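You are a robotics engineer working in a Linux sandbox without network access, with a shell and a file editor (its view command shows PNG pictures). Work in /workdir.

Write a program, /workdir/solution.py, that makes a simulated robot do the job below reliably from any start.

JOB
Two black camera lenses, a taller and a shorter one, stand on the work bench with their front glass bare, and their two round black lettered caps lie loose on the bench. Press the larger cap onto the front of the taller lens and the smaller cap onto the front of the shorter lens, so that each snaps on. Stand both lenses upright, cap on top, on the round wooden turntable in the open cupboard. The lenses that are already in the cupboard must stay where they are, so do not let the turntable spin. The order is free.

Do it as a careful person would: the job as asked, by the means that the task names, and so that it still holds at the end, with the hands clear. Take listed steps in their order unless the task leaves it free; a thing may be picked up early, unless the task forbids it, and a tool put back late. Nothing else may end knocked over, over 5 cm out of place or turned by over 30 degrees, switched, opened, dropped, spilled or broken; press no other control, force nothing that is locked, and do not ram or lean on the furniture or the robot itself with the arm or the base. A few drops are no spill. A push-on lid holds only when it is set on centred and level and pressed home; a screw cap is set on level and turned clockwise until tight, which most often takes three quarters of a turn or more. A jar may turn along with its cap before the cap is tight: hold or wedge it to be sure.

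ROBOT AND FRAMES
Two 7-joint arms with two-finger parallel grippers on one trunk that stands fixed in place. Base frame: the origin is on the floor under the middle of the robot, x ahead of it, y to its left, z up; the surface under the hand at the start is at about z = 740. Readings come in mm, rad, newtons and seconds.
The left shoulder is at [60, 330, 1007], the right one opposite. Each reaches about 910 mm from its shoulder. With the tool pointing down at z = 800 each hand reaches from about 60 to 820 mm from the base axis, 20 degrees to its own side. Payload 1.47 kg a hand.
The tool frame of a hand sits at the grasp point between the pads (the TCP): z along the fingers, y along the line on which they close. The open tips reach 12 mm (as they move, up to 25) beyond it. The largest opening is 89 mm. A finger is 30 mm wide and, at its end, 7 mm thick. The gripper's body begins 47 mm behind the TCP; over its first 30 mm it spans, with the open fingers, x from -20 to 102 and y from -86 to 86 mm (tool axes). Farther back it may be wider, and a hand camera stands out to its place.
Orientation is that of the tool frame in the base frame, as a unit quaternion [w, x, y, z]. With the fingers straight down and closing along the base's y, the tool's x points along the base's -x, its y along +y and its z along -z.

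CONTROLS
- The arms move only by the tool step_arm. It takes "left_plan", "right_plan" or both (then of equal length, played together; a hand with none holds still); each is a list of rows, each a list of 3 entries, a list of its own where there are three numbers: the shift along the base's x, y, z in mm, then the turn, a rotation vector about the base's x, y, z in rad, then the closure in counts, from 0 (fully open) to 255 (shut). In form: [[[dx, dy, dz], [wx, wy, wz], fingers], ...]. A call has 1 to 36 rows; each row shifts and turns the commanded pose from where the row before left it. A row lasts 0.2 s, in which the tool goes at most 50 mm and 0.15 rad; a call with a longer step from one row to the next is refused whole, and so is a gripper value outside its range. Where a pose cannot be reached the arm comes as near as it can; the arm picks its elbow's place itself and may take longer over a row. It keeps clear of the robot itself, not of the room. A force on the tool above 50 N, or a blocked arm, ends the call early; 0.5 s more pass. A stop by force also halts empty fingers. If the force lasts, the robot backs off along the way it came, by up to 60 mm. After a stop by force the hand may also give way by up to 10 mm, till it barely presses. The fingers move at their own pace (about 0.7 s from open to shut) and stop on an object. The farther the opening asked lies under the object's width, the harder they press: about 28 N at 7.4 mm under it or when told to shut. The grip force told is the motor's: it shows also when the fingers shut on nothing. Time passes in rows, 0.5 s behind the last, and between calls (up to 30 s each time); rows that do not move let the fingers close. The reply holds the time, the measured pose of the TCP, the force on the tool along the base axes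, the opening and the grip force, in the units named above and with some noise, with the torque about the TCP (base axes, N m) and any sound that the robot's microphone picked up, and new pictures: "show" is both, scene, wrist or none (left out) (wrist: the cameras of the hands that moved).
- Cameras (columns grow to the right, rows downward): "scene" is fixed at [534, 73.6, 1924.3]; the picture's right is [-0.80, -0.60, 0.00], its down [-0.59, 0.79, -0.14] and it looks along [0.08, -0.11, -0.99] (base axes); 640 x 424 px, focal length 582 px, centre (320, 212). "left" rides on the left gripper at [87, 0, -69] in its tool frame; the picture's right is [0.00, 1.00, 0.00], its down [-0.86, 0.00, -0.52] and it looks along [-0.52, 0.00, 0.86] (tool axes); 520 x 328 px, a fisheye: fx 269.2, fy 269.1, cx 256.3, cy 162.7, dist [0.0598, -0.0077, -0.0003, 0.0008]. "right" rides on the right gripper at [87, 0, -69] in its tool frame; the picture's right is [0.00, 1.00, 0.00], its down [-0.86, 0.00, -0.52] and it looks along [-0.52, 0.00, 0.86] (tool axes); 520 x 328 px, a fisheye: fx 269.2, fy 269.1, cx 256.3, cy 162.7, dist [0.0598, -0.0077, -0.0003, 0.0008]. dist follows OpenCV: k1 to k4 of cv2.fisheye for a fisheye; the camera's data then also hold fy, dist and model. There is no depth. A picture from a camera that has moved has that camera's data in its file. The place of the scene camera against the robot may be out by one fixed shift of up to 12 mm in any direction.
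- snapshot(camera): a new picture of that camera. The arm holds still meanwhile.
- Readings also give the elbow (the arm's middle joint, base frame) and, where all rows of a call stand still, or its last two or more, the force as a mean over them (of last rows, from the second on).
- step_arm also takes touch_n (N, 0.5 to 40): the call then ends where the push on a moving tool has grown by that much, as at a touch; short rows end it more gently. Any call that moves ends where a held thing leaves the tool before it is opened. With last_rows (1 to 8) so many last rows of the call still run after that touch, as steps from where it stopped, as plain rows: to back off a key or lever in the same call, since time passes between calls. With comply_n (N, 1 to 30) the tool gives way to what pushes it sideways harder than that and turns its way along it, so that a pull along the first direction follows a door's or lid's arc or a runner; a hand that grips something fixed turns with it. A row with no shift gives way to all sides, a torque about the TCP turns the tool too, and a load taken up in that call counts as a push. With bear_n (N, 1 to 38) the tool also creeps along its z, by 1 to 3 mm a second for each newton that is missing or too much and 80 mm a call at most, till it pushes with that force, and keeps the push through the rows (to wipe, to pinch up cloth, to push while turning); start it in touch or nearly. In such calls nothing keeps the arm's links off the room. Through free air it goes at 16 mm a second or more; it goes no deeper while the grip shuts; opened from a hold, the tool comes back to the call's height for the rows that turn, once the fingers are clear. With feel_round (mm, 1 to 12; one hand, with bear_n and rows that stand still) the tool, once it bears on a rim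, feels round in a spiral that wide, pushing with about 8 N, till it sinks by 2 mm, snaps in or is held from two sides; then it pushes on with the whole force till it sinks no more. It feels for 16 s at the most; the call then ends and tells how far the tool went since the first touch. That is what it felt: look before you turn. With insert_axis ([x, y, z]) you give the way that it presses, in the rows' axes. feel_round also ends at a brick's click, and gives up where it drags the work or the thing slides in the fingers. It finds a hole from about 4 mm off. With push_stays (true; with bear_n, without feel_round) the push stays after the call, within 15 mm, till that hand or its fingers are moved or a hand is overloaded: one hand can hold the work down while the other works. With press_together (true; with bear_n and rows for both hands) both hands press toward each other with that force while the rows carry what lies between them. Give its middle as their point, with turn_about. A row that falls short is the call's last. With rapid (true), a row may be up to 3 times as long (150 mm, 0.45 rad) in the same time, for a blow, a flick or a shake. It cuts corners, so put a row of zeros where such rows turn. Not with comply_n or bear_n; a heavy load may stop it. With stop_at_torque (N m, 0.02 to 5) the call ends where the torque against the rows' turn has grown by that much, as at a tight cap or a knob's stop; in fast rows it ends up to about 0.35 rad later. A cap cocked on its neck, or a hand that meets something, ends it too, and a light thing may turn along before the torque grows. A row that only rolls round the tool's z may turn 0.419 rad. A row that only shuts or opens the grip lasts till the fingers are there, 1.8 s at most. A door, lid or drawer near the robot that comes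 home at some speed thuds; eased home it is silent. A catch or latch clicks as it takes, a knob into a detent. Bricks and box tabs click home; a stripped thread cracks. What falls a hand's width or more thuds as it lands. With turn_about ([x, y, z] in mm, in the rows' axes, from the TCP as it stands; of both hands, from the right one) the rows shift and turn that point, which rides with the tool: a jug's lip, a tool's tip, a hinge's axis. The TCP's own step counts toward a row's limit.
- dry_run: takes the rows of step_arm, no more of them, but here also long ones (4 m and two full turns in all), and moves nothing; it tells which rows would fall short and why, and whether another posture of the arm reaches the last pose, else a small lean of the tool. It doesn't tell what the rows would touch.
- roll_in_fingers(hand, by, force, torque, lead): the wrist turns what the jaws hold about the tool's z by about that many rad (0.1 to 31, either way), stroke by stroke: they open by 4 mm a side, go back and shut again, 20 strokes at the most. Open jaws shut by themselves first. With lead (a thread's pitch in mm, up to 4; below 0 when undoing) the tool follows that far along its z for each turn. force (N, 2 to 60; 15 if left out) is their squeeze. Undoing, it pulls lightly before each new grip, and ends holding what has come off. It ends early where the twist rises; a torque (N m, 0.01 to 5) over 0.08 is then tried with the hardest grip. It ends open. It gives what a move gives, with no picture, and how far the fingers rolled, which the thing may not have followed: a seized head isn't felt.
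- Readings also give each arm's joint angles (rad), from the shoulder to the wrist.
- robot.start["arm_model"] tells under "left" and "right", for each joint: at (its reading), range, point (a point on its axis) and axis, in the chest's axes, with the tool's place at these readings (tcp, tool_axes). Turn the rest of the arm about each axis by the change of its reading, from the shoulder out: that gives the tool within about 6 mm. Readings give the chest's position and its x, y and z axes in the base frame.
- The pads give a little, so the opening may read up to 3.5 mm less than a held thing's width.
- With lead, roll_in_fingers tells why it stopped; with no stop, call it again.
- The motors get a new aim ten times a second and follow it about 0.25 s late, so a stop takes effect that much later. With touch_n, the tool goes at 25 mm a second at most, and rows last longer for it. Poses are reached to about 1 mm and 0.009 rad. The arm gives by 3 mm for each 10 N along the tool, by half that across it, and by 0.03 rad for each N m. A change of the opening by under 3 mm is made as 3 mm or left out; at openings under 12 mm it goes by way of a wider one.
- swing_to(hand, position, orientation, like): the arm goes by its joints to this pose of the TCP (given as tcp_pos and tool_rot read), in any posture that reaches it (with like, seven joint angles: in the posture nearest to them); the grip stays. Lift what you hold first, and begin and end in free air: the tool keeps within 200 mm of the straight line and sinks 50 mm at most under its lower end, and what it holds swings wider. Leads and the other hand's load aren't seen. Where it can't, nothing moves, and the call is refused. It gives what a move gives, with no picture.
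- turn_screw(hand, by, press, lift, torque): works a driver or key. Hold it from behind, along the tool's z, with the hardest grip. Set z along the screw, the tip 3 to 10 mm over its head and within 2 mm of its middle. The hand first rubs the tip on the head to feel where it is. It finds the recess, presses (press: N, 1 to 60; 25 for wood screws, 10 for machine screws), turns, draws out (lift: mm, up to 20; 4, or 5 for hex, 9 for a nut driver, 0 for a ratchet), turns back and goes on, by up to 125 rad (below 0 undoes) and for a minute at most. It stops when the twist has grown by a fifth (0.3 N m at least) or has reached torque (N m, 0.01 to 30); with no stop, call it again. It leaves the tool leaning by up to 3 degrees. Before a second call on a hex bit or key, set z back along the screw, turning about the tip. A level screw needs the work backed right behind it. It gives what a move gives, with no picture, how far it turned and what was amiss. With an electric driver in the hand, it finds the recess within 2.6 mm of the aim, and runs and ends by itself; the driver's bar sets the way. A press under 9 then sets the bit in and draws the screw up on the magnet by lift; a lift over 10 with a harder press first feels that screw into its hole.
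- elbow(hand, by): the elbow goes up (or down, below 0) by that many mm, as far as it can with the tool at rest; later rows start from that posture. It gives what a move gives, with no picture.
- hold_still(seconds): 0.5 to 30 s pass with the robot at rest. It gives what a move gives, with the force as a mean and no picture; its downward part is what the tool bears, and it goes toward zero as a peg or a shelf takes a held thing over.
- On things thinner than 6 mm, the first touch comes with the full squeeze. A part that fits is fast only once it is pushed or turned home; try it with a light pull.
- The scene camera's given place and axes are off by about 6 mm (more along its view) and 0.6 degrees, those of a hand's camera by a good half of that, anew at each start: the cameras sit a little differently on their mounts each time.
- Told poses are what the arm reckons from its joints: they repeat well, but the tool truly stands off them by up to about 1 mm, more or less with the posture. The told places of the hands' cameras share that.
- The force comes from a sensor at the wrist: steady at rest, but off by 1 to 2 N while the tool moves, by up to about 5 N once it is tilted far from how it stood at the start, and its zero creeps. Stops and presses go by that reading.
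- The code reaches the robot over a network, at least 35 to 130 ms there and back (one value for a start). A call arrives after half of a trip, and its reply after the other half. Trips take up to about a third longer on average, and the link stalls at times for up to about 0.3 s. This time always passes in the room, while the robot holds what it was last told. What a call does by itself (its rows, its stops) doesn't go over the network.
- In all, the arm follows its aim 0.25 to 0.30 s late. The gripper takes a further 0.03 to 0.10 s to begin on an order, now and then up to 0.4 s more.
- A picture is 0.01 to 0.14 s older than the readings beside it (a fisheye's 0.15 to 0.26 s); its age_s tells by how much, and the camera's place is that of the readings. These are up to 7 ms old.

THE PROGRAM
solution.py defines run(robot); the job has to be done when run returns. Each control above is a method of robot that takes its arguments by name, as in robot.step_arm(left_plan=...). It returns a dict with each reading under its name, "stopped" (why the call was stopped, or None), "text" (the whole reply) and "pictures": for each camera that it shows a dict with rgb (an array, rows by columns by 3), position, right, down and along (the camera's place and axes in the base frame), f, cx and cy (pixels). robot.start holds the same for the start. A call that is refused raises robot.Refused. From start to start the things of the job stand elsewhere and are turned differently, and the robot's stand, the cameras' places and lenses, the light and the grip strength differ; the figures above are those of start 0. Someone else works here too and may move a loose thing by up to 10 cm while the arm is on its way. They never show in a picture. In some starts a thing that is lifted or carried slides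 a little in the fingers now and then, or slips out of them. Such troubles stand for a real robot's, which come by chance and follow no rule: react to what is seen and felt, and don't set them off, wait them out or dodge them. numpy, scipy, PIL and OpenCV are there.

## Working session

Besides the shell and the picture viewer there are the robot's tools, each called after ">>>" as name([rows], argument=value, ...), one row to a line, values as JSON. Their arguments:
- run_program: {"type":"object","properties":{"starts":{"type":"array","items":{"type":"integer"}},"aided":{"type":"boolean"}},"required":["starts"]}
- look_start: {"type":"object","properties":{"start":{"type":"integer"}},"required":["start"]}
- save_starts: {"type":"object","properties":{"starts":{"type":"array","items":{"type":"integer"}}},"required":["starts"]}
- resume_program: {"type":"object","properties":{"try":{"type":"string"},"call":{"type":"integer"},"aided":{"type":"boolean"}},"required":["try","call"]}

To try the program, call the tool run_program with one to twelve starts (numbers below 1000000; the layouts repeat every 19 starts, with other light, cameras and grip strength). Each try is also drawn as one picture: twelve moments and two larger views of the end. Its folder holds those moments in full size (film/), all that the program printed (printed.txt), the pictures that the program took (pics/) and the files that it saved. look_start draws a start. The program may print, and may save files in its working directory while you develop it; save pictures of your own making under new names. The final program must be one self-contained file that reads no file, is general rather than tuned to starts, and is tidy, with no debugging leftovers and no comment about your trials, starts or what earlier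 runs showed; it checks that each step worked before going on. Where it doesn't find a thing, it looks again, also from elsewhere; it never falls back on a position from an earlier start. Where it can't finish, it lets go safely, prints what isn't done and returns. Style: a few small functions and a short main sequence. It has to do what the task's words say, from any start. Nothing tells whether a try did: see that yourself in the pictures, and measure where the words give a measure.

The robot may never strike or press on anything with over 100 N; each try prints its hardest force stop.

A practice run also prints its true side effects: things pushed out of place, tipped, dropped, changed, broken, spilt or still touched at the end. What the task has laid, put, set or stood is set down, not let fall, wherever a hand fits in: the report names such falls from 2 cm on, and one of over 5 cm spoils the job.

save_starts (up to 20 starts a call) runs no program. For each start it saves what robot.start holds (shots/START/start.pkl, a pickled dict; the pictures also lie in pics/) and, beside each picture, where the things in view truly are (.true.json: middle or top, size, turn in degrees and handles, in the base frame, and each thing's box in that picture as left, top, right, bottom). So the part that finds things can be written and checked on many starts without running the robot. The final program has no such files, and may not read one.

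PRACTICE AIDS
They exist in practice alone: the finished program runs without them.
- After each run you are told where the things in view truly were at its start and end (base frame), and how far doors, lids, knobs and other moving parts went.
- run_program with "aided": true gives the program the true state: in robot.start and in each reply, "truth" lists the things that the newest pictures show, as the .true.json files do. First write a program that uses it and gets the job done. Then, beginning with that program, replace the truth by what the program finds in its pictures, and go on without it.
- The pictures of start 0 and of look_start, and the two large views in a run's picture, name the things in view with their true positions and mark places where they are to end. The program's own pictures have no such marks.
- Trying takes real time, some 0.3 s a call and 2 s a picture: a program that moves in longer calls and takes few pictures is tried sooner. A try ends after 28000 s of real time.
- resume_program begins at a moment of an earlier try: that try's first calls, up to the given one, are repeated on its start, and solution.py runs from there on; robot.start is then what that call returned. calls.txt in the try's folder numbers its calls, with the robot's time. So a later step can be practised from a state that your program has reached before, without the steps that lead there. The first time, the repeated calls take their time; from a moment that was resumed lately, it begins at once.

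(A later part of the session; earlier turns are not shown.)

View /workdir/pics/m.png

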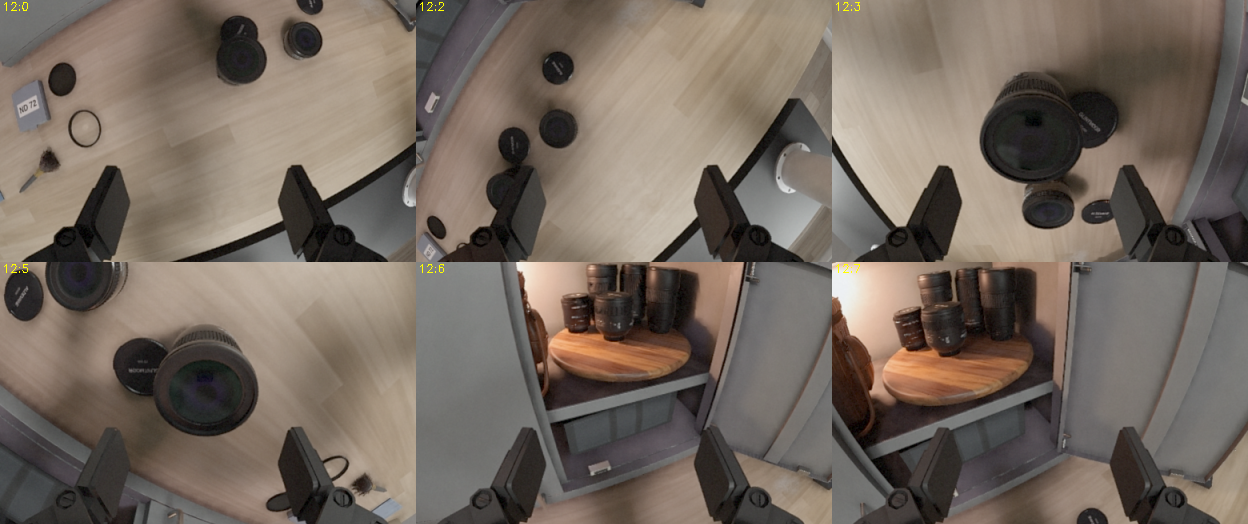

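```bash
cd /workdir && cat dev/main.py
```

```text
"""Cap two camera lenses and stand them on the turntable in the cupboard.

Lengths are in mm and in the base frame; pitch and roll are in degrees.
"""
from dataclasses import dataclass

import cv2
import numpy as np
from scipy.ndimage import map_coordinates
from scipy.optimize import least_squares
from scipy.spatial.transform import Rotation

BENCH = 740.0
PLATTER = BENCH + 243  # top of the turntable
TRAVEL = BENCH + 165  # here the hand, even with a cap, passes over both lenses
UP = np.array([0.0, 0.0, 1.0])
OPEN = 89.0
TOP_REACH = 690  # from the shoulder, fingers down
SIDE_REACH = 480  # nearer to the shoulder the wrist can't bend enough for a grip from the side
CIRCLE = np.array([[np.cos(a), np.sin(a), 0] for a in np.radians(np.arange(0, 360, 4))])
# The cupboard's front and its open door as (point, normal), from the turntable's middle.
WALLS = [((-225, 0), (-1, 0)), ((-213, -146), (-0.62, 0.79))]
# The open hand as boxes (x, y, z ranges in the tool frame), mirrored in y.
HAND_BOXES = [
    ((-16, 16), (44, 52), (0, 20)),  # fingertip
    ((-16, 16), (44, 58), (-35, 8)),  # finger
    ((-10, 10), (50, 86), (-88, -35)),  # knuckle
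    ((-26, 26), (0, 51), (-95, -47)),  # palm
    ((35, 102), (0, 15), (-125, -62)),  # camera
    ((-57, -30), (0, 20), (-120, -80)),  # plug
    ((-42, 42), (0, 55), (-300, -95)),  # wrist
]


class Trouble(Exception):
    """A step did not work."""


@dataclass(eq=False)
class Thing:
    """Something round and upright."""

    name: str
    rings: list  # its outline as (radius, height over its foot), from the top down
    at: np.ndarray = None  # the middle of its foot, where it was last seen

    @property
    def height(self):
        return self.rings[0][1]

    @property
    def radius(self):
        return max(r for r, _ in self.rings)


@dataclass(eq=False)
class Lens(Thing):
    cap: Thing = None
    waist: tuple = None  # diameter and height of the rubber ring by which it is carried
    pitch: float = None  # of the hand that carries it
    hover: float = None  # how high over the turntable it fits through the opening
    bearing: float = None  # of its place on the turntable, from the front to the left
    capped: bool = False
    shelved: bool = False


def box_points(box):
    axes = [np.linspace(lo, hi, 2 + int((hi - lo) / 9)) for lo, hi in box]
    return np.stack(np.meshgrid(*axes), -1).reshape(-1, 3)


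HAND = np.concatenate([box_points(box) * [1, s, 1] for box in HAND_BOXES for s in (1, -1)])


def span(a, b):
    """Distance on the level."""
    return np.linalg.norm(np.subtract(a, b)[..., :2], axis=-1)


def tip(opening):
    """How far the fingertips reach beyond the TCP."""
    return np.interp(opening, [0, 44, 64, 75, OPEN], [24.5, 23.7, 20.4, 17.4, 12.4])


# ---------------------------------------------------------------- moving


class Arm:
    """One arm. Its tool stays in the upright plane through the shoulder, so the wrist never flips."""

    def __init__(self, robot, hand):
        self.robot, self.hand = robot, hand
        self.side = 1 if hand == "left" else -1
        self.shoulder = np.add(robot.start["chest position"], robot.start["arm_model"][hand]["point"][0])
        self.pitch, self.roll, self.width = 90, 0, OPEN
        self.mount = np.zeros(7)  # the camera's shift and turn on its mount, and its edges' bias
        self.calibrated = self.parked = self.snapped = False
        self.read(robot.start)

    def read(self, reply):
        self.pos = np.array(reply[f"{self.hand}_tcp_pos"])
        self.rot = Rotation.from_quat(np.roll(reply[f"{self.hand}_tool_rot"], -1))
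        self.force = np.array(reply[f"{self.hand}_wrist_force"])
        self.opening = reply[f"{self.hand}_opening"]
        self.holding = reply[f"{self.hand}_grip_force"] > 8 and self.opening > 3
        self.snapped |= any("heard" in line and "snap" in line for line in reply["text"].splitlines())
        return reply["stopped"]

    def outward(self, pos):
        return (pos - self.shoulder) * [1, 1, 0] / span(pos, self.shoulder)

    def attitude(self, pos, pitch, roll):
        x, y, _ = self.outward(pos)
        return Rotation.from_euler("ZYZ", [np.degrees(np.arctan2(y, x)), 90 + pitch, 180 + roll], degrees=True)

    def play(self, steps, **options):
        counts = int(round(255 * (1 - self.width / OPEN)))
        rows = [[[float(v) for v in shift], [float(v) for v in turn], counts] for shift, turn in steps]
        for i in range(0, len(rows), 36):
            stopped = self.read(self.robot.step_arm(**{f"{self.hand}_plan": rows[i:i + 36]}, **options))
            if stopped:
                return stopped
        return None

    def go(self, pos, pitch=None, roll=None, step=35, **options):
        """Goes in a straight line; returns why it was stopped, if it was."""
        start = np.r_[self.pos, self.pitch, self.roll]
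        end = np.r_[pos, self.pitch if pitch is None else pitch, self.roll if roll is None else roll]
        way = end - start
        count = 1 + int(max(np.linalg.norm(way[:3]) / step, span(end, start) / 35 + np.abs(way[3:]).sum() / 7))
        rots = [self.rot] + [self.attitude(p[:3], *p[3:]) for p in np.linspace(start, end, count + 1)[1:]]
        steps = []
        for a, b in zip(rots, rots[1:]):
            turn = (b * a.inv()).as_rotvec()
            parts = 1 + int(np.linalg.norm(turn) / 0.145)
            steps += [(way[:3] / count / parts, turn / parts)] * parts
        self.pitch, self.roll = end[3:]
        return self.play(steps + [(0 * UP, 0 * UP)], **options)

    def move(self, pos, *attitude, **options):
        stopped = self.go(pos, *attitude, **options)
        if stopped or np.linalg.norm(self.pos - pos) > 6:
            raise Trouble(f"the {self.hand} hand did not get to {np.round(pos)}: {stopped or 'out of reach'}")

    def touch_down(self, lowest, force=3):
        """Sinks till it touches; returns whether it did."""
        return bool(self.go(np.r_[self.pos[:2], lowest], step=1.2, touch_n=force))

    def rise(self, height=TRAVEL):
        if self.pos[2] < height - 3:
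            self.go(np.r_[self.pos[:2], height], step=20)

    def swing(self, pos, pitch):
        """Goes through free air into the posture with the elbow up and the wrist unrolled."""
        heading = -self.side * np.arcsin(self.outward(pos)[1])
        self.parked, self.pitch, self.roll = False, pitch, 0
        stopped = self.read(self.robot.swing_to(
            hand=self.hand, position=[float(v) for v in pos],
            orientation=np.roll(self.attitude(pos, pitch, 0).as_quat(), 1).tolist(),
            like=[float(heading), 0, 0, 2.4, 0, float(np.radians(pitch - 45)), 0]))
        if stopped:
            raise Trouble(f"the {self.hand} arm was stopped: {stopped}")

    def park(self):
        if not self.parked:
            self.rise()
            self.swing(self.shoulder + [290, 60 * self.side, 130], 90)
            self.parked = True

    def grip(self, width):
        self.width = min(width, OPEN)
        self.play([(0 * UP, 0 * UP)] * 3)

    def look(self):
        return View(self.robot.snapshot(camera=self.hand)["pictures"][self.hand], self)


# ---------------------------------------------------------------- seeing


class View:
    """A picture from a hand's camera."""

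    def __init__(self, picture, arm):
        self.picture, self.arm = picture, arm
        self.axes = np.array([picture["right"], picture["down"], picture["along"]])
        self.rgb = cv2.GaussianBlur(picture["rgb"].astype(np.float32), (0, 0), 0.7)
        self.shade = self.rgb[..., 0]  # what is sought is darker in this than its background
        self.free = np.zeros(self.shade.shape, np.float32)  # 1 where no finger is in the way
        self.free[3:-3, 3:-3] = 1
        finger = box_points(((-18, 18), (arm.opening / 2 - 2, arm.opening / 2 + 16), (-45, tip(arm.opening) + 2)))
        for s in (1, -1):
            pixels = self.project(arm.pos + arm.rot.apply(finger * [1, s, 1]))
            cv2.fillConvexPoly(self.free, cv2.convexHull(pixels.astype(np.int32)), 0)

    def project(self, points, mount=None):
        p, mount = self.picture, self.arm.mount if mount is None else mount
        q = (points - p["position"]) @ self.axes.T - mount[:3]
        q = q + np.cross(mount[3:6], q)
        off_axis = np.hypot(q[..., 0], q[..., 1]) + 1e-9
        angle = np.arctan2(off_axis, q[..., 2])
        scale = angle * np.polyval([*p["dist"][::-1], 1], angle**2) / off_axis
        return q[..., :2] * scale[..., None] * [p["f"], p["fy"]] + [p["cx"], p["cy"]]


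def sample(image, pixels):
    return map_coordinates(image, [pixels[..., 1], pixels[..., 0]], order=1, mode="nearest")


def level_grid(xs, ys, z):
    return np.stack(np.meshgrid(xs, ys, [z], indexing="ij"), -1)[:, :, 0].astype(float)


def find_discs(views, radius, grid):
    """The likeliest middles of a dark disc on a level 2 mm grid, as (score up to 1, point)."""
    offsets = np.mgrid[-90:91, -90:91] * 2.0
    distance = np.hypot(*offsets) + 1e-9
    ring = np.exp(-0.5 * ((distance - radius) / 1.5) ** 2)
    ring /= ring.sum()
    votes = seen = 0
    for view in views:
        pixels = view.project(grid)
        free = sample(view.free, pixels)
        slope = np.array(np.gradient(cv2.GaussianBlur(np.log(sample(view.shade, pixels) + 15), (0, 0), 0.8)))
        slope *= free / (np.hypot(*slope) + 0.05)
        for part, offset in zip(slope, offsets):
            votes += cv2.filter2D(part, -1, ring * offset / distance, borderType=cv2.BORDER_CONSTANT)
        seen += cv2.filter2D(free, -1, ring, borderType=cv2.BORDER_CONSTANT)
    score, found = votes / np.maximum(seen, 0.6 * len(views)), []
    for _ in range(4):
        best = np.unravel_index(score.argmax(), score.shape)
        found.append((score[best], grid[best]))
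        score[span(grid, grid[best]) < 30] = -1
    return found


def outline_edges(view, points, foot, mount, reach):
    """Pairs the points on a thing's outline with the edges that lie within reach (mm) of them."""
    pixels = view.project(foot + points, mount)
    outer = cv2.convexHull(pixels.astype(np.float32), returnPoints=False)[:, 0]
    outer = outer[sample(view.free, pixels[outer]) > 0.9]
    points, pixels = points[outer], pixels[outer]
    normals = (view.project(foot + points + np.cross(0.01 * UP, points), mount) - pixels)[:, ::-1] * [1, -1]
    spokes = pixels - view.project(foot + points * UP, mount)
    normals *= (np.sign((spokes * normals).sum(1)) / np.linalg.norm(normals, axis=1))[:, None]
    reach = max(2.5, reach * view.picture["f"] / np.linalg.norm(foot - view.picture["position"]))
    trials = pixels[:, None] + np.arange(-reach, reach, 0.2)[:, None] * normals[:, None]
    rise = sample(view.shade, trials + 0.8 * normals[:, None]) - sample(view.shade, trials - 0.8 * normals[:, None])
    best = rise.argmax(1)
    good = (rise.max(1) > 4) & (best > 0) & (best < rise.shape[1] - 1)
    return points[good], trials[good, best[good]], normals[good], len(outer)


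def fit_outline(views, thing, guess, height_slack=0, calibrate=False):
    """Fits a thing's foot, and if asked the camera's mount; also gives the share of the outline that matches."""
    points = np.concatenate([CIRCLE * r + UP * z for r, z in thing.rings])
    prior = np.r_[guess, views[0].arm.mount]
    slack = np.r_[10, 10, height_slack, np.array([3, 3, 3, 0.006, 0.006, 0.006, 0.3]) * calibrate]

    def misses(change):
        foot, mount = np.split(prior + slack * change, [3])
        return np.concatenate([((view.project(foot + p, mount) - edge) * normal).sum(1) + mount[6]
                               for view, (p, edge, normal, _) in zip(views, pairs)])

    change = np.zeros(10)
    for reach in (10, 5, 2, 1):
        pairs = [outline_edges(view, points, *np.split(prior + slack * change, [3]), reach) for view in views]
        change = least_squares(lambda c: np.r_[misses(c), 0.5 * c], change, loss="cauchy", f_scale=0.4 + reach / 8).x
    foot, mount = np.split(prior + slack * change, [3])
    return foot, mount, (np.abs(misses(change)) < 1.2).sum() / max(40, sum(pair[3] for pair in pairs))


def lettering(views, middle):
    """How strongly light print stands out on a dark level face, in the same spots in all views."""
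    patch, marks = middle + level_grid(np.arange(-20, 21), np.arange(-20, 21), 0), []
    for view in views:
        pixels = view.project(patch)
        if sample(view.free, pixels).min() > 0.9:
            face = sample(view.rgb.mean(2), pixels)
            marks.append(cv2.morphologyEx(face, cv2.MORPH_TOPHAT, np.ones((11, 11), np.uint8)))
    return np.percentile(np.sort(marks, axis=0)[(len(marks) - 1) // 2], 95) if marks else 0


# ---------------------------------------------------------------- the job


class Job:
    def __init__(self, robot):
        self.left, self.right = Arm(robot, "left"), Arm(robot, "right")
        self.faults = (Trouble, robot.Refused)
        self.turntable = Thing("turntable", [(159, 0), (163, -4), (164, -9), (161, -16)])
        self.lenses = [
            Lens("taller lens", [(37.7, 99), (38.6, 91), (34.3, 22.5), (25.7, 1.5)],
                 cap=Thing("larger cap", [(37.2, 7.5), (37.2, 3)]), waist=(72, 65), pitch=20, hover=9, bearing=46),
            Lens("shorter lens", [(32.3, 57), (34.4, 49.5), (34.4, 45), (32, 32), (28, 4)],
                 cap=Thing("smaller cap", [(32.2, 7.5), (32.2, 3)]), waist=(69, 43), pitch=24, hover=20, bearing=-5),
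        ]

    def take(self, arm):
        """Clears the bench for one arm."""
        (self.right if arm is self.left else self.left).park()
        if arm.parked or arm.pitch < 45:
            arm.rise()
            arm.swing([440, 170 * arm.side, BENCH + 310], 65)
        return arm

    def on_bench(self):
        return ([lens for lens in self.lenses if not lens.shelved]
                + [lens.cap for lens in self.lenses if not lens.capped])

    def survey(self, arm, *needed):
        """Finds the lenses and caps on the bench; looks from elsewhere while a needed one is missing."""
        self.take(arm).rise()
        for x in (440, 530, 350):
            views = []
            for y in (170, 20, -130):
                arm.move([x, y * arm.side, BENCH + 310], 65, 0)
                views.append(arm.look())
            found = []
            for thing in self.on_bench():
                thing.at = None
                grid = level_grid(np.arange(200, 800, 2), np.arange(-420, 480, 2), BENCH + thing.height - 1)
                for score, top in find_discs(views, thing.radius, grid):
                    if (score > 0.35 and all(span(top, other) > 45 for other in found)
                            and (isinstance(thing, Lens) or lettering(views, top) > 8)):
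                        thing.at = fit_outline(views, thing, np.r_[top[:2], BENCH])[0]
                        found.append(top)
                        break
            missing = [thing.name for thing in needed if thing.at is None]
            if not missing:
                return views
        raise Trouble(f"the {missing[0]} is not to be seen")

    def locate(self, arm, thing):
        """Measures a thing from close by, and makes sure that it is still there."""
        view = arm.look()
        foot, _, match = fit_outline([view], thing, thing.at)
        if match < 0.45:
            raise Trouble(f"the {thing.name} is not where it was")
        thing.at = foot
        return view

    def calibrate(self, arm):
        """Learns how the camera sits on its mount, from one lens seen from afar and from three sides."""
        views = self.survey(arm)
        standing = [lens for lens in self.lenses if lens.at is not None and not lens.shelved]
        if not standing:
            raise Trouble("no lens is to be seen")
        lens = min(standing, key=lambda lens: span(lens.at, arm.shoulder))
        for roll in (-110, 0, 110):
            arm.move(np.r_[lens.at[:2], TRAVEL - 10], 90, roll)
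            views.append(arm.look())
        _, mount, match = fit_outline(views, lens, lens.at, calibrate=True)
        if match < 0.7:
            raise Trouble("the views of the lens do not agree")
        arm.mount, arm.calibrated = mount, True

    def find_turntable(self):
        arm, views = self.take(self.left), []
        arm.rise()
        arm.swing([600, 110, PLATTER + 100], 5)
        for y in (110, -10):
            arm.move([600, y, PLATTER + 100])
            view = arm.look()
            view.shade = 150 * (view.rgb[..., 2] + 10) / (view.rgb[..., 0] + 10)  # low on reddish wood
            views.append(view)
        grid = level_grid(np.arange(700, 1200, 2), np.arange(-400, 400, 2), PLATTER)
        score, middle = find_discs(views, self.turntable.radius, grid - 8 * UP)[0]
        middle, _, match = fit_outline(views, self.turntable, middle + 8 * UP)
        if match < 0.25:
            raise Trouble("the turntable is not to be seen")
        self.turntable.at = middle

    def room(self, points, *ignored):
        """The least distance of the points from the cupboard and from the things on the bench."""
        gaps = [(points[:, :2] - self.turntable.at[:2] - point) @ normal for point, normal in WALLS]
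        gaps += [np.maximum(span(points, thing.at) - thing.radius, points[:, 2] - thing.at[2] - thing.height)
                 for thing in self.on_bench() if thing.at is not None and thing not in ignored]
        return np.min(gaps)

    def best_roll(self, arm, pos, *ignored):
        """The roll that leaves the most room round a hand that points down, and that room."""
        rooms = {roll: self.room(pos + arm.attitude(pos, 90, roll).apply(HAND), *ignored)
                 for roll in range(-160, 161, 5)}
        roll = max(rooms, key=lambda roll: min(rooms[roll], 25) - abs(roll) / 100)
        return roll, rooms[roll]

    def reach_down(self, arm, thing, height):
        """Brings the open fingers down round a thing, till the TCP is that high over its foot."""
        roll, room = self.best_roll(arm, thing.at + height * UP, thing)
        if room < 2:
            raise Trouble(f"the hand has no room at the {thing.name}")
        arm.move(np.r_[thing.at[:2], TRAVEL], 90, roll)
        self.locate(arm, thing)
        arm.move(thing.at + (thing.height + 28) * UP, touch_n=8)
        arm.move(thing.at + height * UP, step=4, touch_n=5)

    def shift(self, arm, lens, suits):
        """Stands a lens on the nearest free place of the bench that suits."""
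        def free(place):
            path = np.linspace(lens.at, place, 12)[:, None] + CIRCLE * lens.radius + 14 * UP
            return (300 < span(place, arm.shoulder) < TOP_REACH and place[0] > 350 and suits(place)
                    and self.room(place + CIRCLE * lens.radius, lens) > 35
                    and self.room(path[1:].reshape(-1, 3), lens) >= min(5, self.room(path[0], lens)))

        steps = np.arange(-240, 241, 20)
        places = lens.at + level_grid(steps, steps, 0).reshape(-1, 3)
        place = next(filter(free, sorted(places, key=lambda place: span(place, lens.at))), None)
        if place is None:
            raise Trouble(f"there is no free place for the {lens.name}")
        self.reach_down(arm, lens, lens.height - 4)
        arm.grip(0)
        self.check_grip(arm, lens, 2 * lens.radius)
        over = arm.pos - lens.at
        arm.move(arm.pos + 14 * UP, step=5)
        arm.move(place + over + 14 * UP, touch_n=6)
        arm.touch_down(BENCH + over[2] - 5)
        arm.grip(OPEN)
        arm.rise()
        lens.at = place

    def check_grip(self, arm, thing, width):
        if not arm.holding or abs(arm.opening - width) > 5:
            raise Trouble(f"the {thing.name} is not in the fingers")

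    def pick_cap(self, arm, cap):
        """Takes a cap by the top of its rim; the bench, once touched, gives the height."""
        width = 2 * cap.radius
        self.reach_down(arm, cap, tip(OPEN) + 4)
        if not arm.touch_down(BENCH + tip(OPEN) - 4):
            raise Trouble("the bench is not felt")
        arm.move(np.r_[cap.at[:2], arm.pos[2] - tip(OPEN) + tip(width) + 3], step=4)
        arm.grip(width - 8)
        self.check_grip(arm, cap, width)
        cap.at = None
        arm.rise()

    def lay_cap(self, arm, lens):
        """Lays the held cap into the lens's front ring, both measured in one picture."""
        cap = lens.cap
        below = tip(2 * cap.radius) + 3
        roll, _ = self.best_roll(arm, lens.at + (lens.height + below) * UP, lens)
        aside = arm.attitude(lens.at, 90, roll).apply([-45, 0, 0])
        arm.move(lens.at + aside + max(lens.height + 90, TRAVEL - BENCH) * UP, 90, roll, step=25)
        self.check_grip(arm, cap, 2 * cap.radius)
        view = self.locate(arm, lens)
        foot, _, match = fit_outline([view], cap, arm.pos - below * UP, height_slack=1)
        offset = arm.rot.inv().apply(foot - arm.pos)[0] if match > 0.5 else 0
        seat = lens.at + (lens.height - 1.3 + below) * UP - arm.attitude(lens.at, 90, roll).apply([offset, 0, 0])
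        for height in (22, 12, 6):
            arm.move(seat + height * UP, step=12, touch_n=5)
        if not arm.touch_down(seat[2] - 4):
            raise Trouble(f"the {lens.name} is not felt under the cap")
        arm.grip(2 * cap.radius + 12)

    def press_cap(self, arm, lens):
        """Pushes on the cap's middle with shut fingers, ever harder, till it snaps."""
        top = lens.at + (lens.height + 7 + tip(0)) * UP
        arm.move(top + 10 * UP, step=8)
        arm.grip(0)
        arm.move(top + 5 * UP, step=4)
        if not arm.touch_down(top[2] - 4):
            raise Trouble(f"the {lens.cap.name} is not felt on the lens")
        spot, pushed = arm.pos, np.zeros(3)
        while not arm.snapped and arm.force[2] < 41 and pushed[2] > -45 and spot[2] - arm.pos[2] < 5:
            # Under load the arm bends away from its shoulder, which would drag the lens along.
            drift = (0.6 * (spot - arm.pos) + 0.1 * (arm.force - 0)) * [1, 1, 0]
            push = drift - 3 * (UP + 0.4 * arm.outward(spot))
            if arm.play([(push, 0 * UP)]):
                pushed[:] = 0
                break
            pushed += push
        arm.play([(-pushed / 3, 0 * UP)] * 3 + [(10 * UP, 0 * UP)])
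        arm.rise()
        arm.grip(OPEN)

    def cap_lens(self, lens):
        cap = lens.cap
        self.survey(self.left, lens, cap)
        arm = self.left if span([lens.at, cap.at], self.left.shoulder).max() < TOP_REACH else self.right
        if not arm.calibrated:
            self.calibrate(arm)
        self.take(arm)
        if self.best_roll(arm, cap.at + tip(OPEN) * UP, cap)[1] < 6:
            nearest = min(self.lenses, key=lambda other: span(other.at, cap.at) - other.height / 2)
            self.shift(arm, nearest, lambda place: span(place, cap.at) > 130)
        self.pick_cap(arm, cap)
        arm.snapped = False
        self.lay_cap(arm, lens)
        self.press_cap(arm, lens)
        if not arm.snapped:
            raise Trouble(f"the {cap.name} did not snap on")
        lens.capped = True
        lens.rings.insert(0, (cap.radius, lens.height + 5.5))

    def side_grip(self, lens, foot):
        """Where the left TCP is while it holds a lens whose foot is there."""
        return foot + lens.waist[1] * UP - 6 * self.left.outward(foot)

    def pick_lens(self, lens):
        arm = self.left

        def suits(foot):
            pos = self.side_grip(lens, foot)
            shadow = (pos + arm.attitude(pos, lens.pitch, 0).apply(HAND)) * [1, 1, 0] + (BENCH + 25) * UP
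            return span(foot, arm.shoulder) > SIDE_REACH and self.room(shadow, lens) > 12

        self.survey(arm, lens)
        if not suits(lens.at):
            self.shift(arm, lens, lambda foot: suits(foot) and suits(foot - 10 * arm.outward(foot)))
        back = -arm.outward(lens.at)
        arm.swing(self.side_grip(lens, lens.at) + 30 * back + 220 * UP, lens.pitch)
        arm.move(self.side_grip(lens, lens.at) + 40 * back + 90 * UP)
        self.locate(arm, lens)
        pos = self.side_grip(lens, lens.at)
        arm.move(pos + 20 * back + 55 * UP, touch_n=6)
        arm.move(pos, touch_n=5)
        arm.grip(0)
        self.check_grip(arm, lens, lens.waist[0])
        arm.move(pos + 20 * UP, step=6)

    def shelve(self, lens):
        arm = self.left
        self.pick_lens(lens)
        angle = np.radians(lens.bearing)
        place = self.turntable.at + 118 * np.array([-np.cos(angle), np.sin(angle), 0])
        pos = self.side_grip(lens, place)
        gate = np.array([self.turntable.at[0] - 300, pos[1], pos[2] + lens.hover])
        arm.move(np.r_[min(arm.pos[0], gate[0]), arm.pos[1], BENCH + 120 + lens.waist[1]], step=20)
        arm.move(gate, step=20)
        self.check_grip(arm, lens, lens.waist[0])
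        arm.look()
        arm.move(pos + [-60, 0, lens.hover], touch_n=5)
        arm.move(pos + lens.hover * UP, touch_n=5)
        if not arm.touch_down(pos[2] - 8, 2.5):
            raise Trouble("the turntable is not felt")
        arm.grip(lens.waist[0] + 11)
        lens.shelved, lens.at = True, place
        arm.move(arm.pos - 35 * arm.outward(pos), step=5)
        arm.move(gate + 0 * UP, step=15)
        arm.look()
        arm.move([600, gate[1], gate[2]])

    def attempt(self, step, *things):
        for _ in range(3):
            try:
                return step(*things)
            except self.faults as fault:
                print(f"{step.__name__}: {fault}")
                for arm in (self.left, self.right):
                    if arm.holding:
                        raise
                    arm.rise()
                    arm.grip(OPEN)
        raise Trouble("gave up")


def run(robot):
    job = Job(robot)
    job.right.park()
    job.left.parked = True
    job.attempt(job.calibrate, job.left)
    job.attempt(job.find_turntable)
    for lens in job.lenses:
        job.attempt(job.cap_lens, lens)
    for lens in job.lenses:
        job.attempt(job.shelve, lens)
    print("done")
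```

```bash
cd /workdir && cat dev/build.sh dev/debug.py dev/show.py dev/kin.py; ls dev runs; ls runs/012*
```

```text
cd /workdir; cat dev/main.py dev/debug.py $1 > solution.py; python3 -c "import solution"


# ======== development logging ========
import pickle as _pk, time as _tm
np.set_printoptions(precision=1, suppress=True, linewidth=200)
_LOG = []
_T = {}
def _log(*a): _LOG.append(' '.join(str(x) for x in a))
class _Spy:
    def __init__(s, r): s._r = r; s.start = r.start; s.Refused = r.Refused; s.n = 0
    def __getattr__(s, name):
        f = getattr(s._r, name)
        def g(**k):
            r = f(**k); s.n += 1
            h = k.get('hand') or ('left' if 'left_plan' in k else 'right')
            if name != 'snapshot':
                _log(f'#{s.n}', r['t'], name[:5], h[0], np.array(r[h+'_tcp_pos']), 'F', r[h+'_wrist_force'], 'M', r[h+'_wrist_torque'], 'op', r[h+'_opening'], r[h+'_grip_force'], 'q', [round(v, 2) for v in r[h+'_joint angles']])
                for l in r['text'].split('\n'):
                    if not l.startswith(('t:', 'left_', 'right_', 'chest', 'left joints', 'right joints')): _log('    >>', 'touch' if 'as was asked' in l else l[:250])
            else:
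                _log(f'#{s.n} look', len(_VIEWS))
                for t in r.get('truth', []):
                    if t['name'].endswith(('wide lens', 'angle lens', 'wide lens front cap', 'angle lens front cap')):
                        v = (t['centre'], t.get('tilt'))
                        if _T.get(t['name']) != v: _log('    T', t['name'], *v)
                        _T[t['name']] = v
            return r
        return g
_VIEWS = []
def _wrap(owner, name, show):
    f = owner[name] if isinstance(owner, dict) else getattr(owner, name)
    def g(*a, **k):
        if show is None: _log('==', name, *[getattr(x, 'name', getattr(x, 'hand', '')) for x in a])
        r = f(*a, **k)
        if show: show(r, *a, **k)
        return r
    g.__name__ = name
    owner.__setitem__(name, g) if isinstance(owner, dict) else setattr(owner, name, g)
def _sv(r, v, pic, arm):
    v.k = len(_VIEWS); _VIEWS.append(dict(pic={k: (cv2.imencode('.png', x)[1] if k == 'rgb' else x) for k, x in pic.items()}, pos=arm.pos, rot=arm.rot.as_quat(), opening=arm.opening, mount=arm.mount, hand=arm.hand, holding=arm.holding))
def _sf(r, views, thing, guess, **k):
    a = views[0].arm
    _log('    fit', thing.name, [v.k for v in views], r[0], 'd', r[0]-guess, 'match %.2f' % r[2], ('MOUNT', r[1][:3], np.degrees(r[1][3:6])*10, round(r[1][6], 2)) if k.get('calibrate') else '', ('inhand', a.rot.inv().apply(r[0]-a.pos)) if k.get('height_slack') else '')
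_wrap(View, '__init__', _sv)
_wrap(globals(), 'fit_outline', _sf)
_wrap(globals(), 'find_discs', lambda r, v, rad, g: _log('    discs', rad, *['%.2f@%d,%d' % (s, p[0], p[1]) for s, p in r]))
_wrap(globals(), 'lettering', lambda r, v, m: _log('    letter %.1f' % r, m, [x.k for x in v]))
_wrap(Job, 'best_roll', lambda r, *a: _log('    roll', r[0], 'room %.0f' % r[1]))
for _n, _f in list(vars(Job).items()):
    if callable(_f) and _n not in ('__init__', 'room', 'best_roll', 'on_bench', 'side_grip', 'take', 'check_grip'): _wrap(Job, _n, None)
_run, _print = run, print
def print(*a): _log('PRINT', *a); _print(*a)
def run(robot):
    try: _run(_Spy(robot))
    except Trouble as e: print('TROUBLE', e)
    finally:
        open('log.txt', 'w').write('\n'.join(_LOG) + '\n'); _pk.dump(_VIEWS, open('views.pkl', 'wb'))
import sys,pickle,glob,cv2,numpy as np
sys.path.insert(0,'/workdir/dev')
from PIL import Image
from types import SimpleNamespace as NS
from scipy.spatial.transform import Rotation
import main
np.set_printoptions(precision=2,suppress=True,linewidth=200)
def rundir(n): return glob.glob(f'/workdir/runs/{int(n):03d}_*')[0]
def views(n,ks=None,mount=None):
    out=[]; L=pickle.load(open(rundir(n)+'/views.pkl','rb'))
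    for k in (range(len(L)) if ks is None else ks):
        d=L[k]; p=dict(d['pic']); p['rgb']=cv2.imdecode(p['rgb'],1)
        out.append(main.View(p,NS(pos=d['pos'],rot=Rotation.from_quat(d['rot']),opening=d['opening'],mount=d['mount'] if mount is None else mount,holding=d['holding'],hand=d['hand'])))
    return out
def gam(i,g=.6): return (255*(np.clip(i,0,255)/255.)**g).astype('u1')
def sheet(ims,cols,scale=1,names=None):
    ims=[cv2.resize(i if i.ndim==3 else np.dstack([i]*3),None,fx=scale,fy=scale,interpolation=cv2.INTER_AREA if scale<1 else cv2.INTER_CUBIC) for i in ims]
    for i,n in zip(ims,names or []): cv2.putText(i,str(n),(2,10),0,.38,(255,255,0))
    ims+=[ims[0]*0]*(-len(ims)%cols)
    Image.fromarray(np.vstack([np.hstack(ims[i:i+cols]) for i in range(0,len(ims),cols)])).save('/workdir/pics/m.png')
if __name__=='__main__':
    ims=[];N=[]
    for a in sys.argv[3:]:
        n,ks=a.split(':'); ks=[int(k) for k in ks.split(',')]
        ims+=[gam(v.picture['rgb']) for v in views(n,ks)]; N+=[f'{n}:{k}' for k in ks]
    sheet(ims,int(sys.argv[1]),float(sys.argv[2]),N)
import numpy as np,pickle
from scipy.spatial.transform import Rotation as Rot
from scipy.optimize import least_squares
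S=pickle.load(open('/workdir/shots/0/start.pkl','rb'))
def fk(h,q,all=False):
    m=S['arm_model'][h]; R=np.eye(3); t=np.array(S['chest position'],float); pts=[]
    for a,p,q0,qi in zip(m['axis'],m['point'],m['at'],q):
        a=np.array(a);p=np.array(p); pts.append(R@p+t)
        r=Rot.from_rotvec(a/np.linalg.norm(a)*(qi-q0)).as_matrix()
        t=t+R@(p-r@p); R=R@r
    P=R@np.array(m['tcp'])+t; T=R@np.array(m['tool_axes']).T
    return (P,T,np.array(pts)) if all else (P,T)
def ori(yaw,pitch):
    # tool z heads along yaw, pitched down by pitch; camera above/ahead
    y,p=np.radians([yaw,pitch])
    z=np.array([np.cos(y)*np.cos(p),np.sin(y)*np.cos(p),-np.sin(p)])
    x=np.array([np.cos(y)*np.sin(p),np.sin(y)*np.sin(p),np.cos(p)])
    return np.c_[x,np.cross(z,x),z]
def ik(h,P,T,q0,w=0.02):
    m=S['arm_model'][h]; lo,hi=np.array(m['range']).T
    def f(q):
        p,t=fk(h,q); return np.r_[p-P,300*Rot.from_matrix(t@T.T).as_rotvec(),w*(q-q0)]
    r=least_squares(f,np.clip(q0,lo+.01,hi-.01),bounds=(lo,hi),max_nfev=60)
    return r.x,np.linalg.norm(r.fun[:6])
if __name__=='__main__':
    np.set_printoptions(precision=2,suppress=True,linewidth=200)
    for h in ['left','right']:
        print(fk(h,np.zeros(7),True))
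dev:
base.py
build.sh
cam.py
debug.py
kin.py
main.py
mont.py
show.py
t1.py
t2.py
t3.py
vis.py

runs:
002_start0
003_start0
004_start1
005_start1
006_start1
007_start1
008_start1
009_start1
010_start0
011_start0
012_start14
calls.txt
film
film.png
log.txt
pics
printed.txt
solution.py
views.pkl
```

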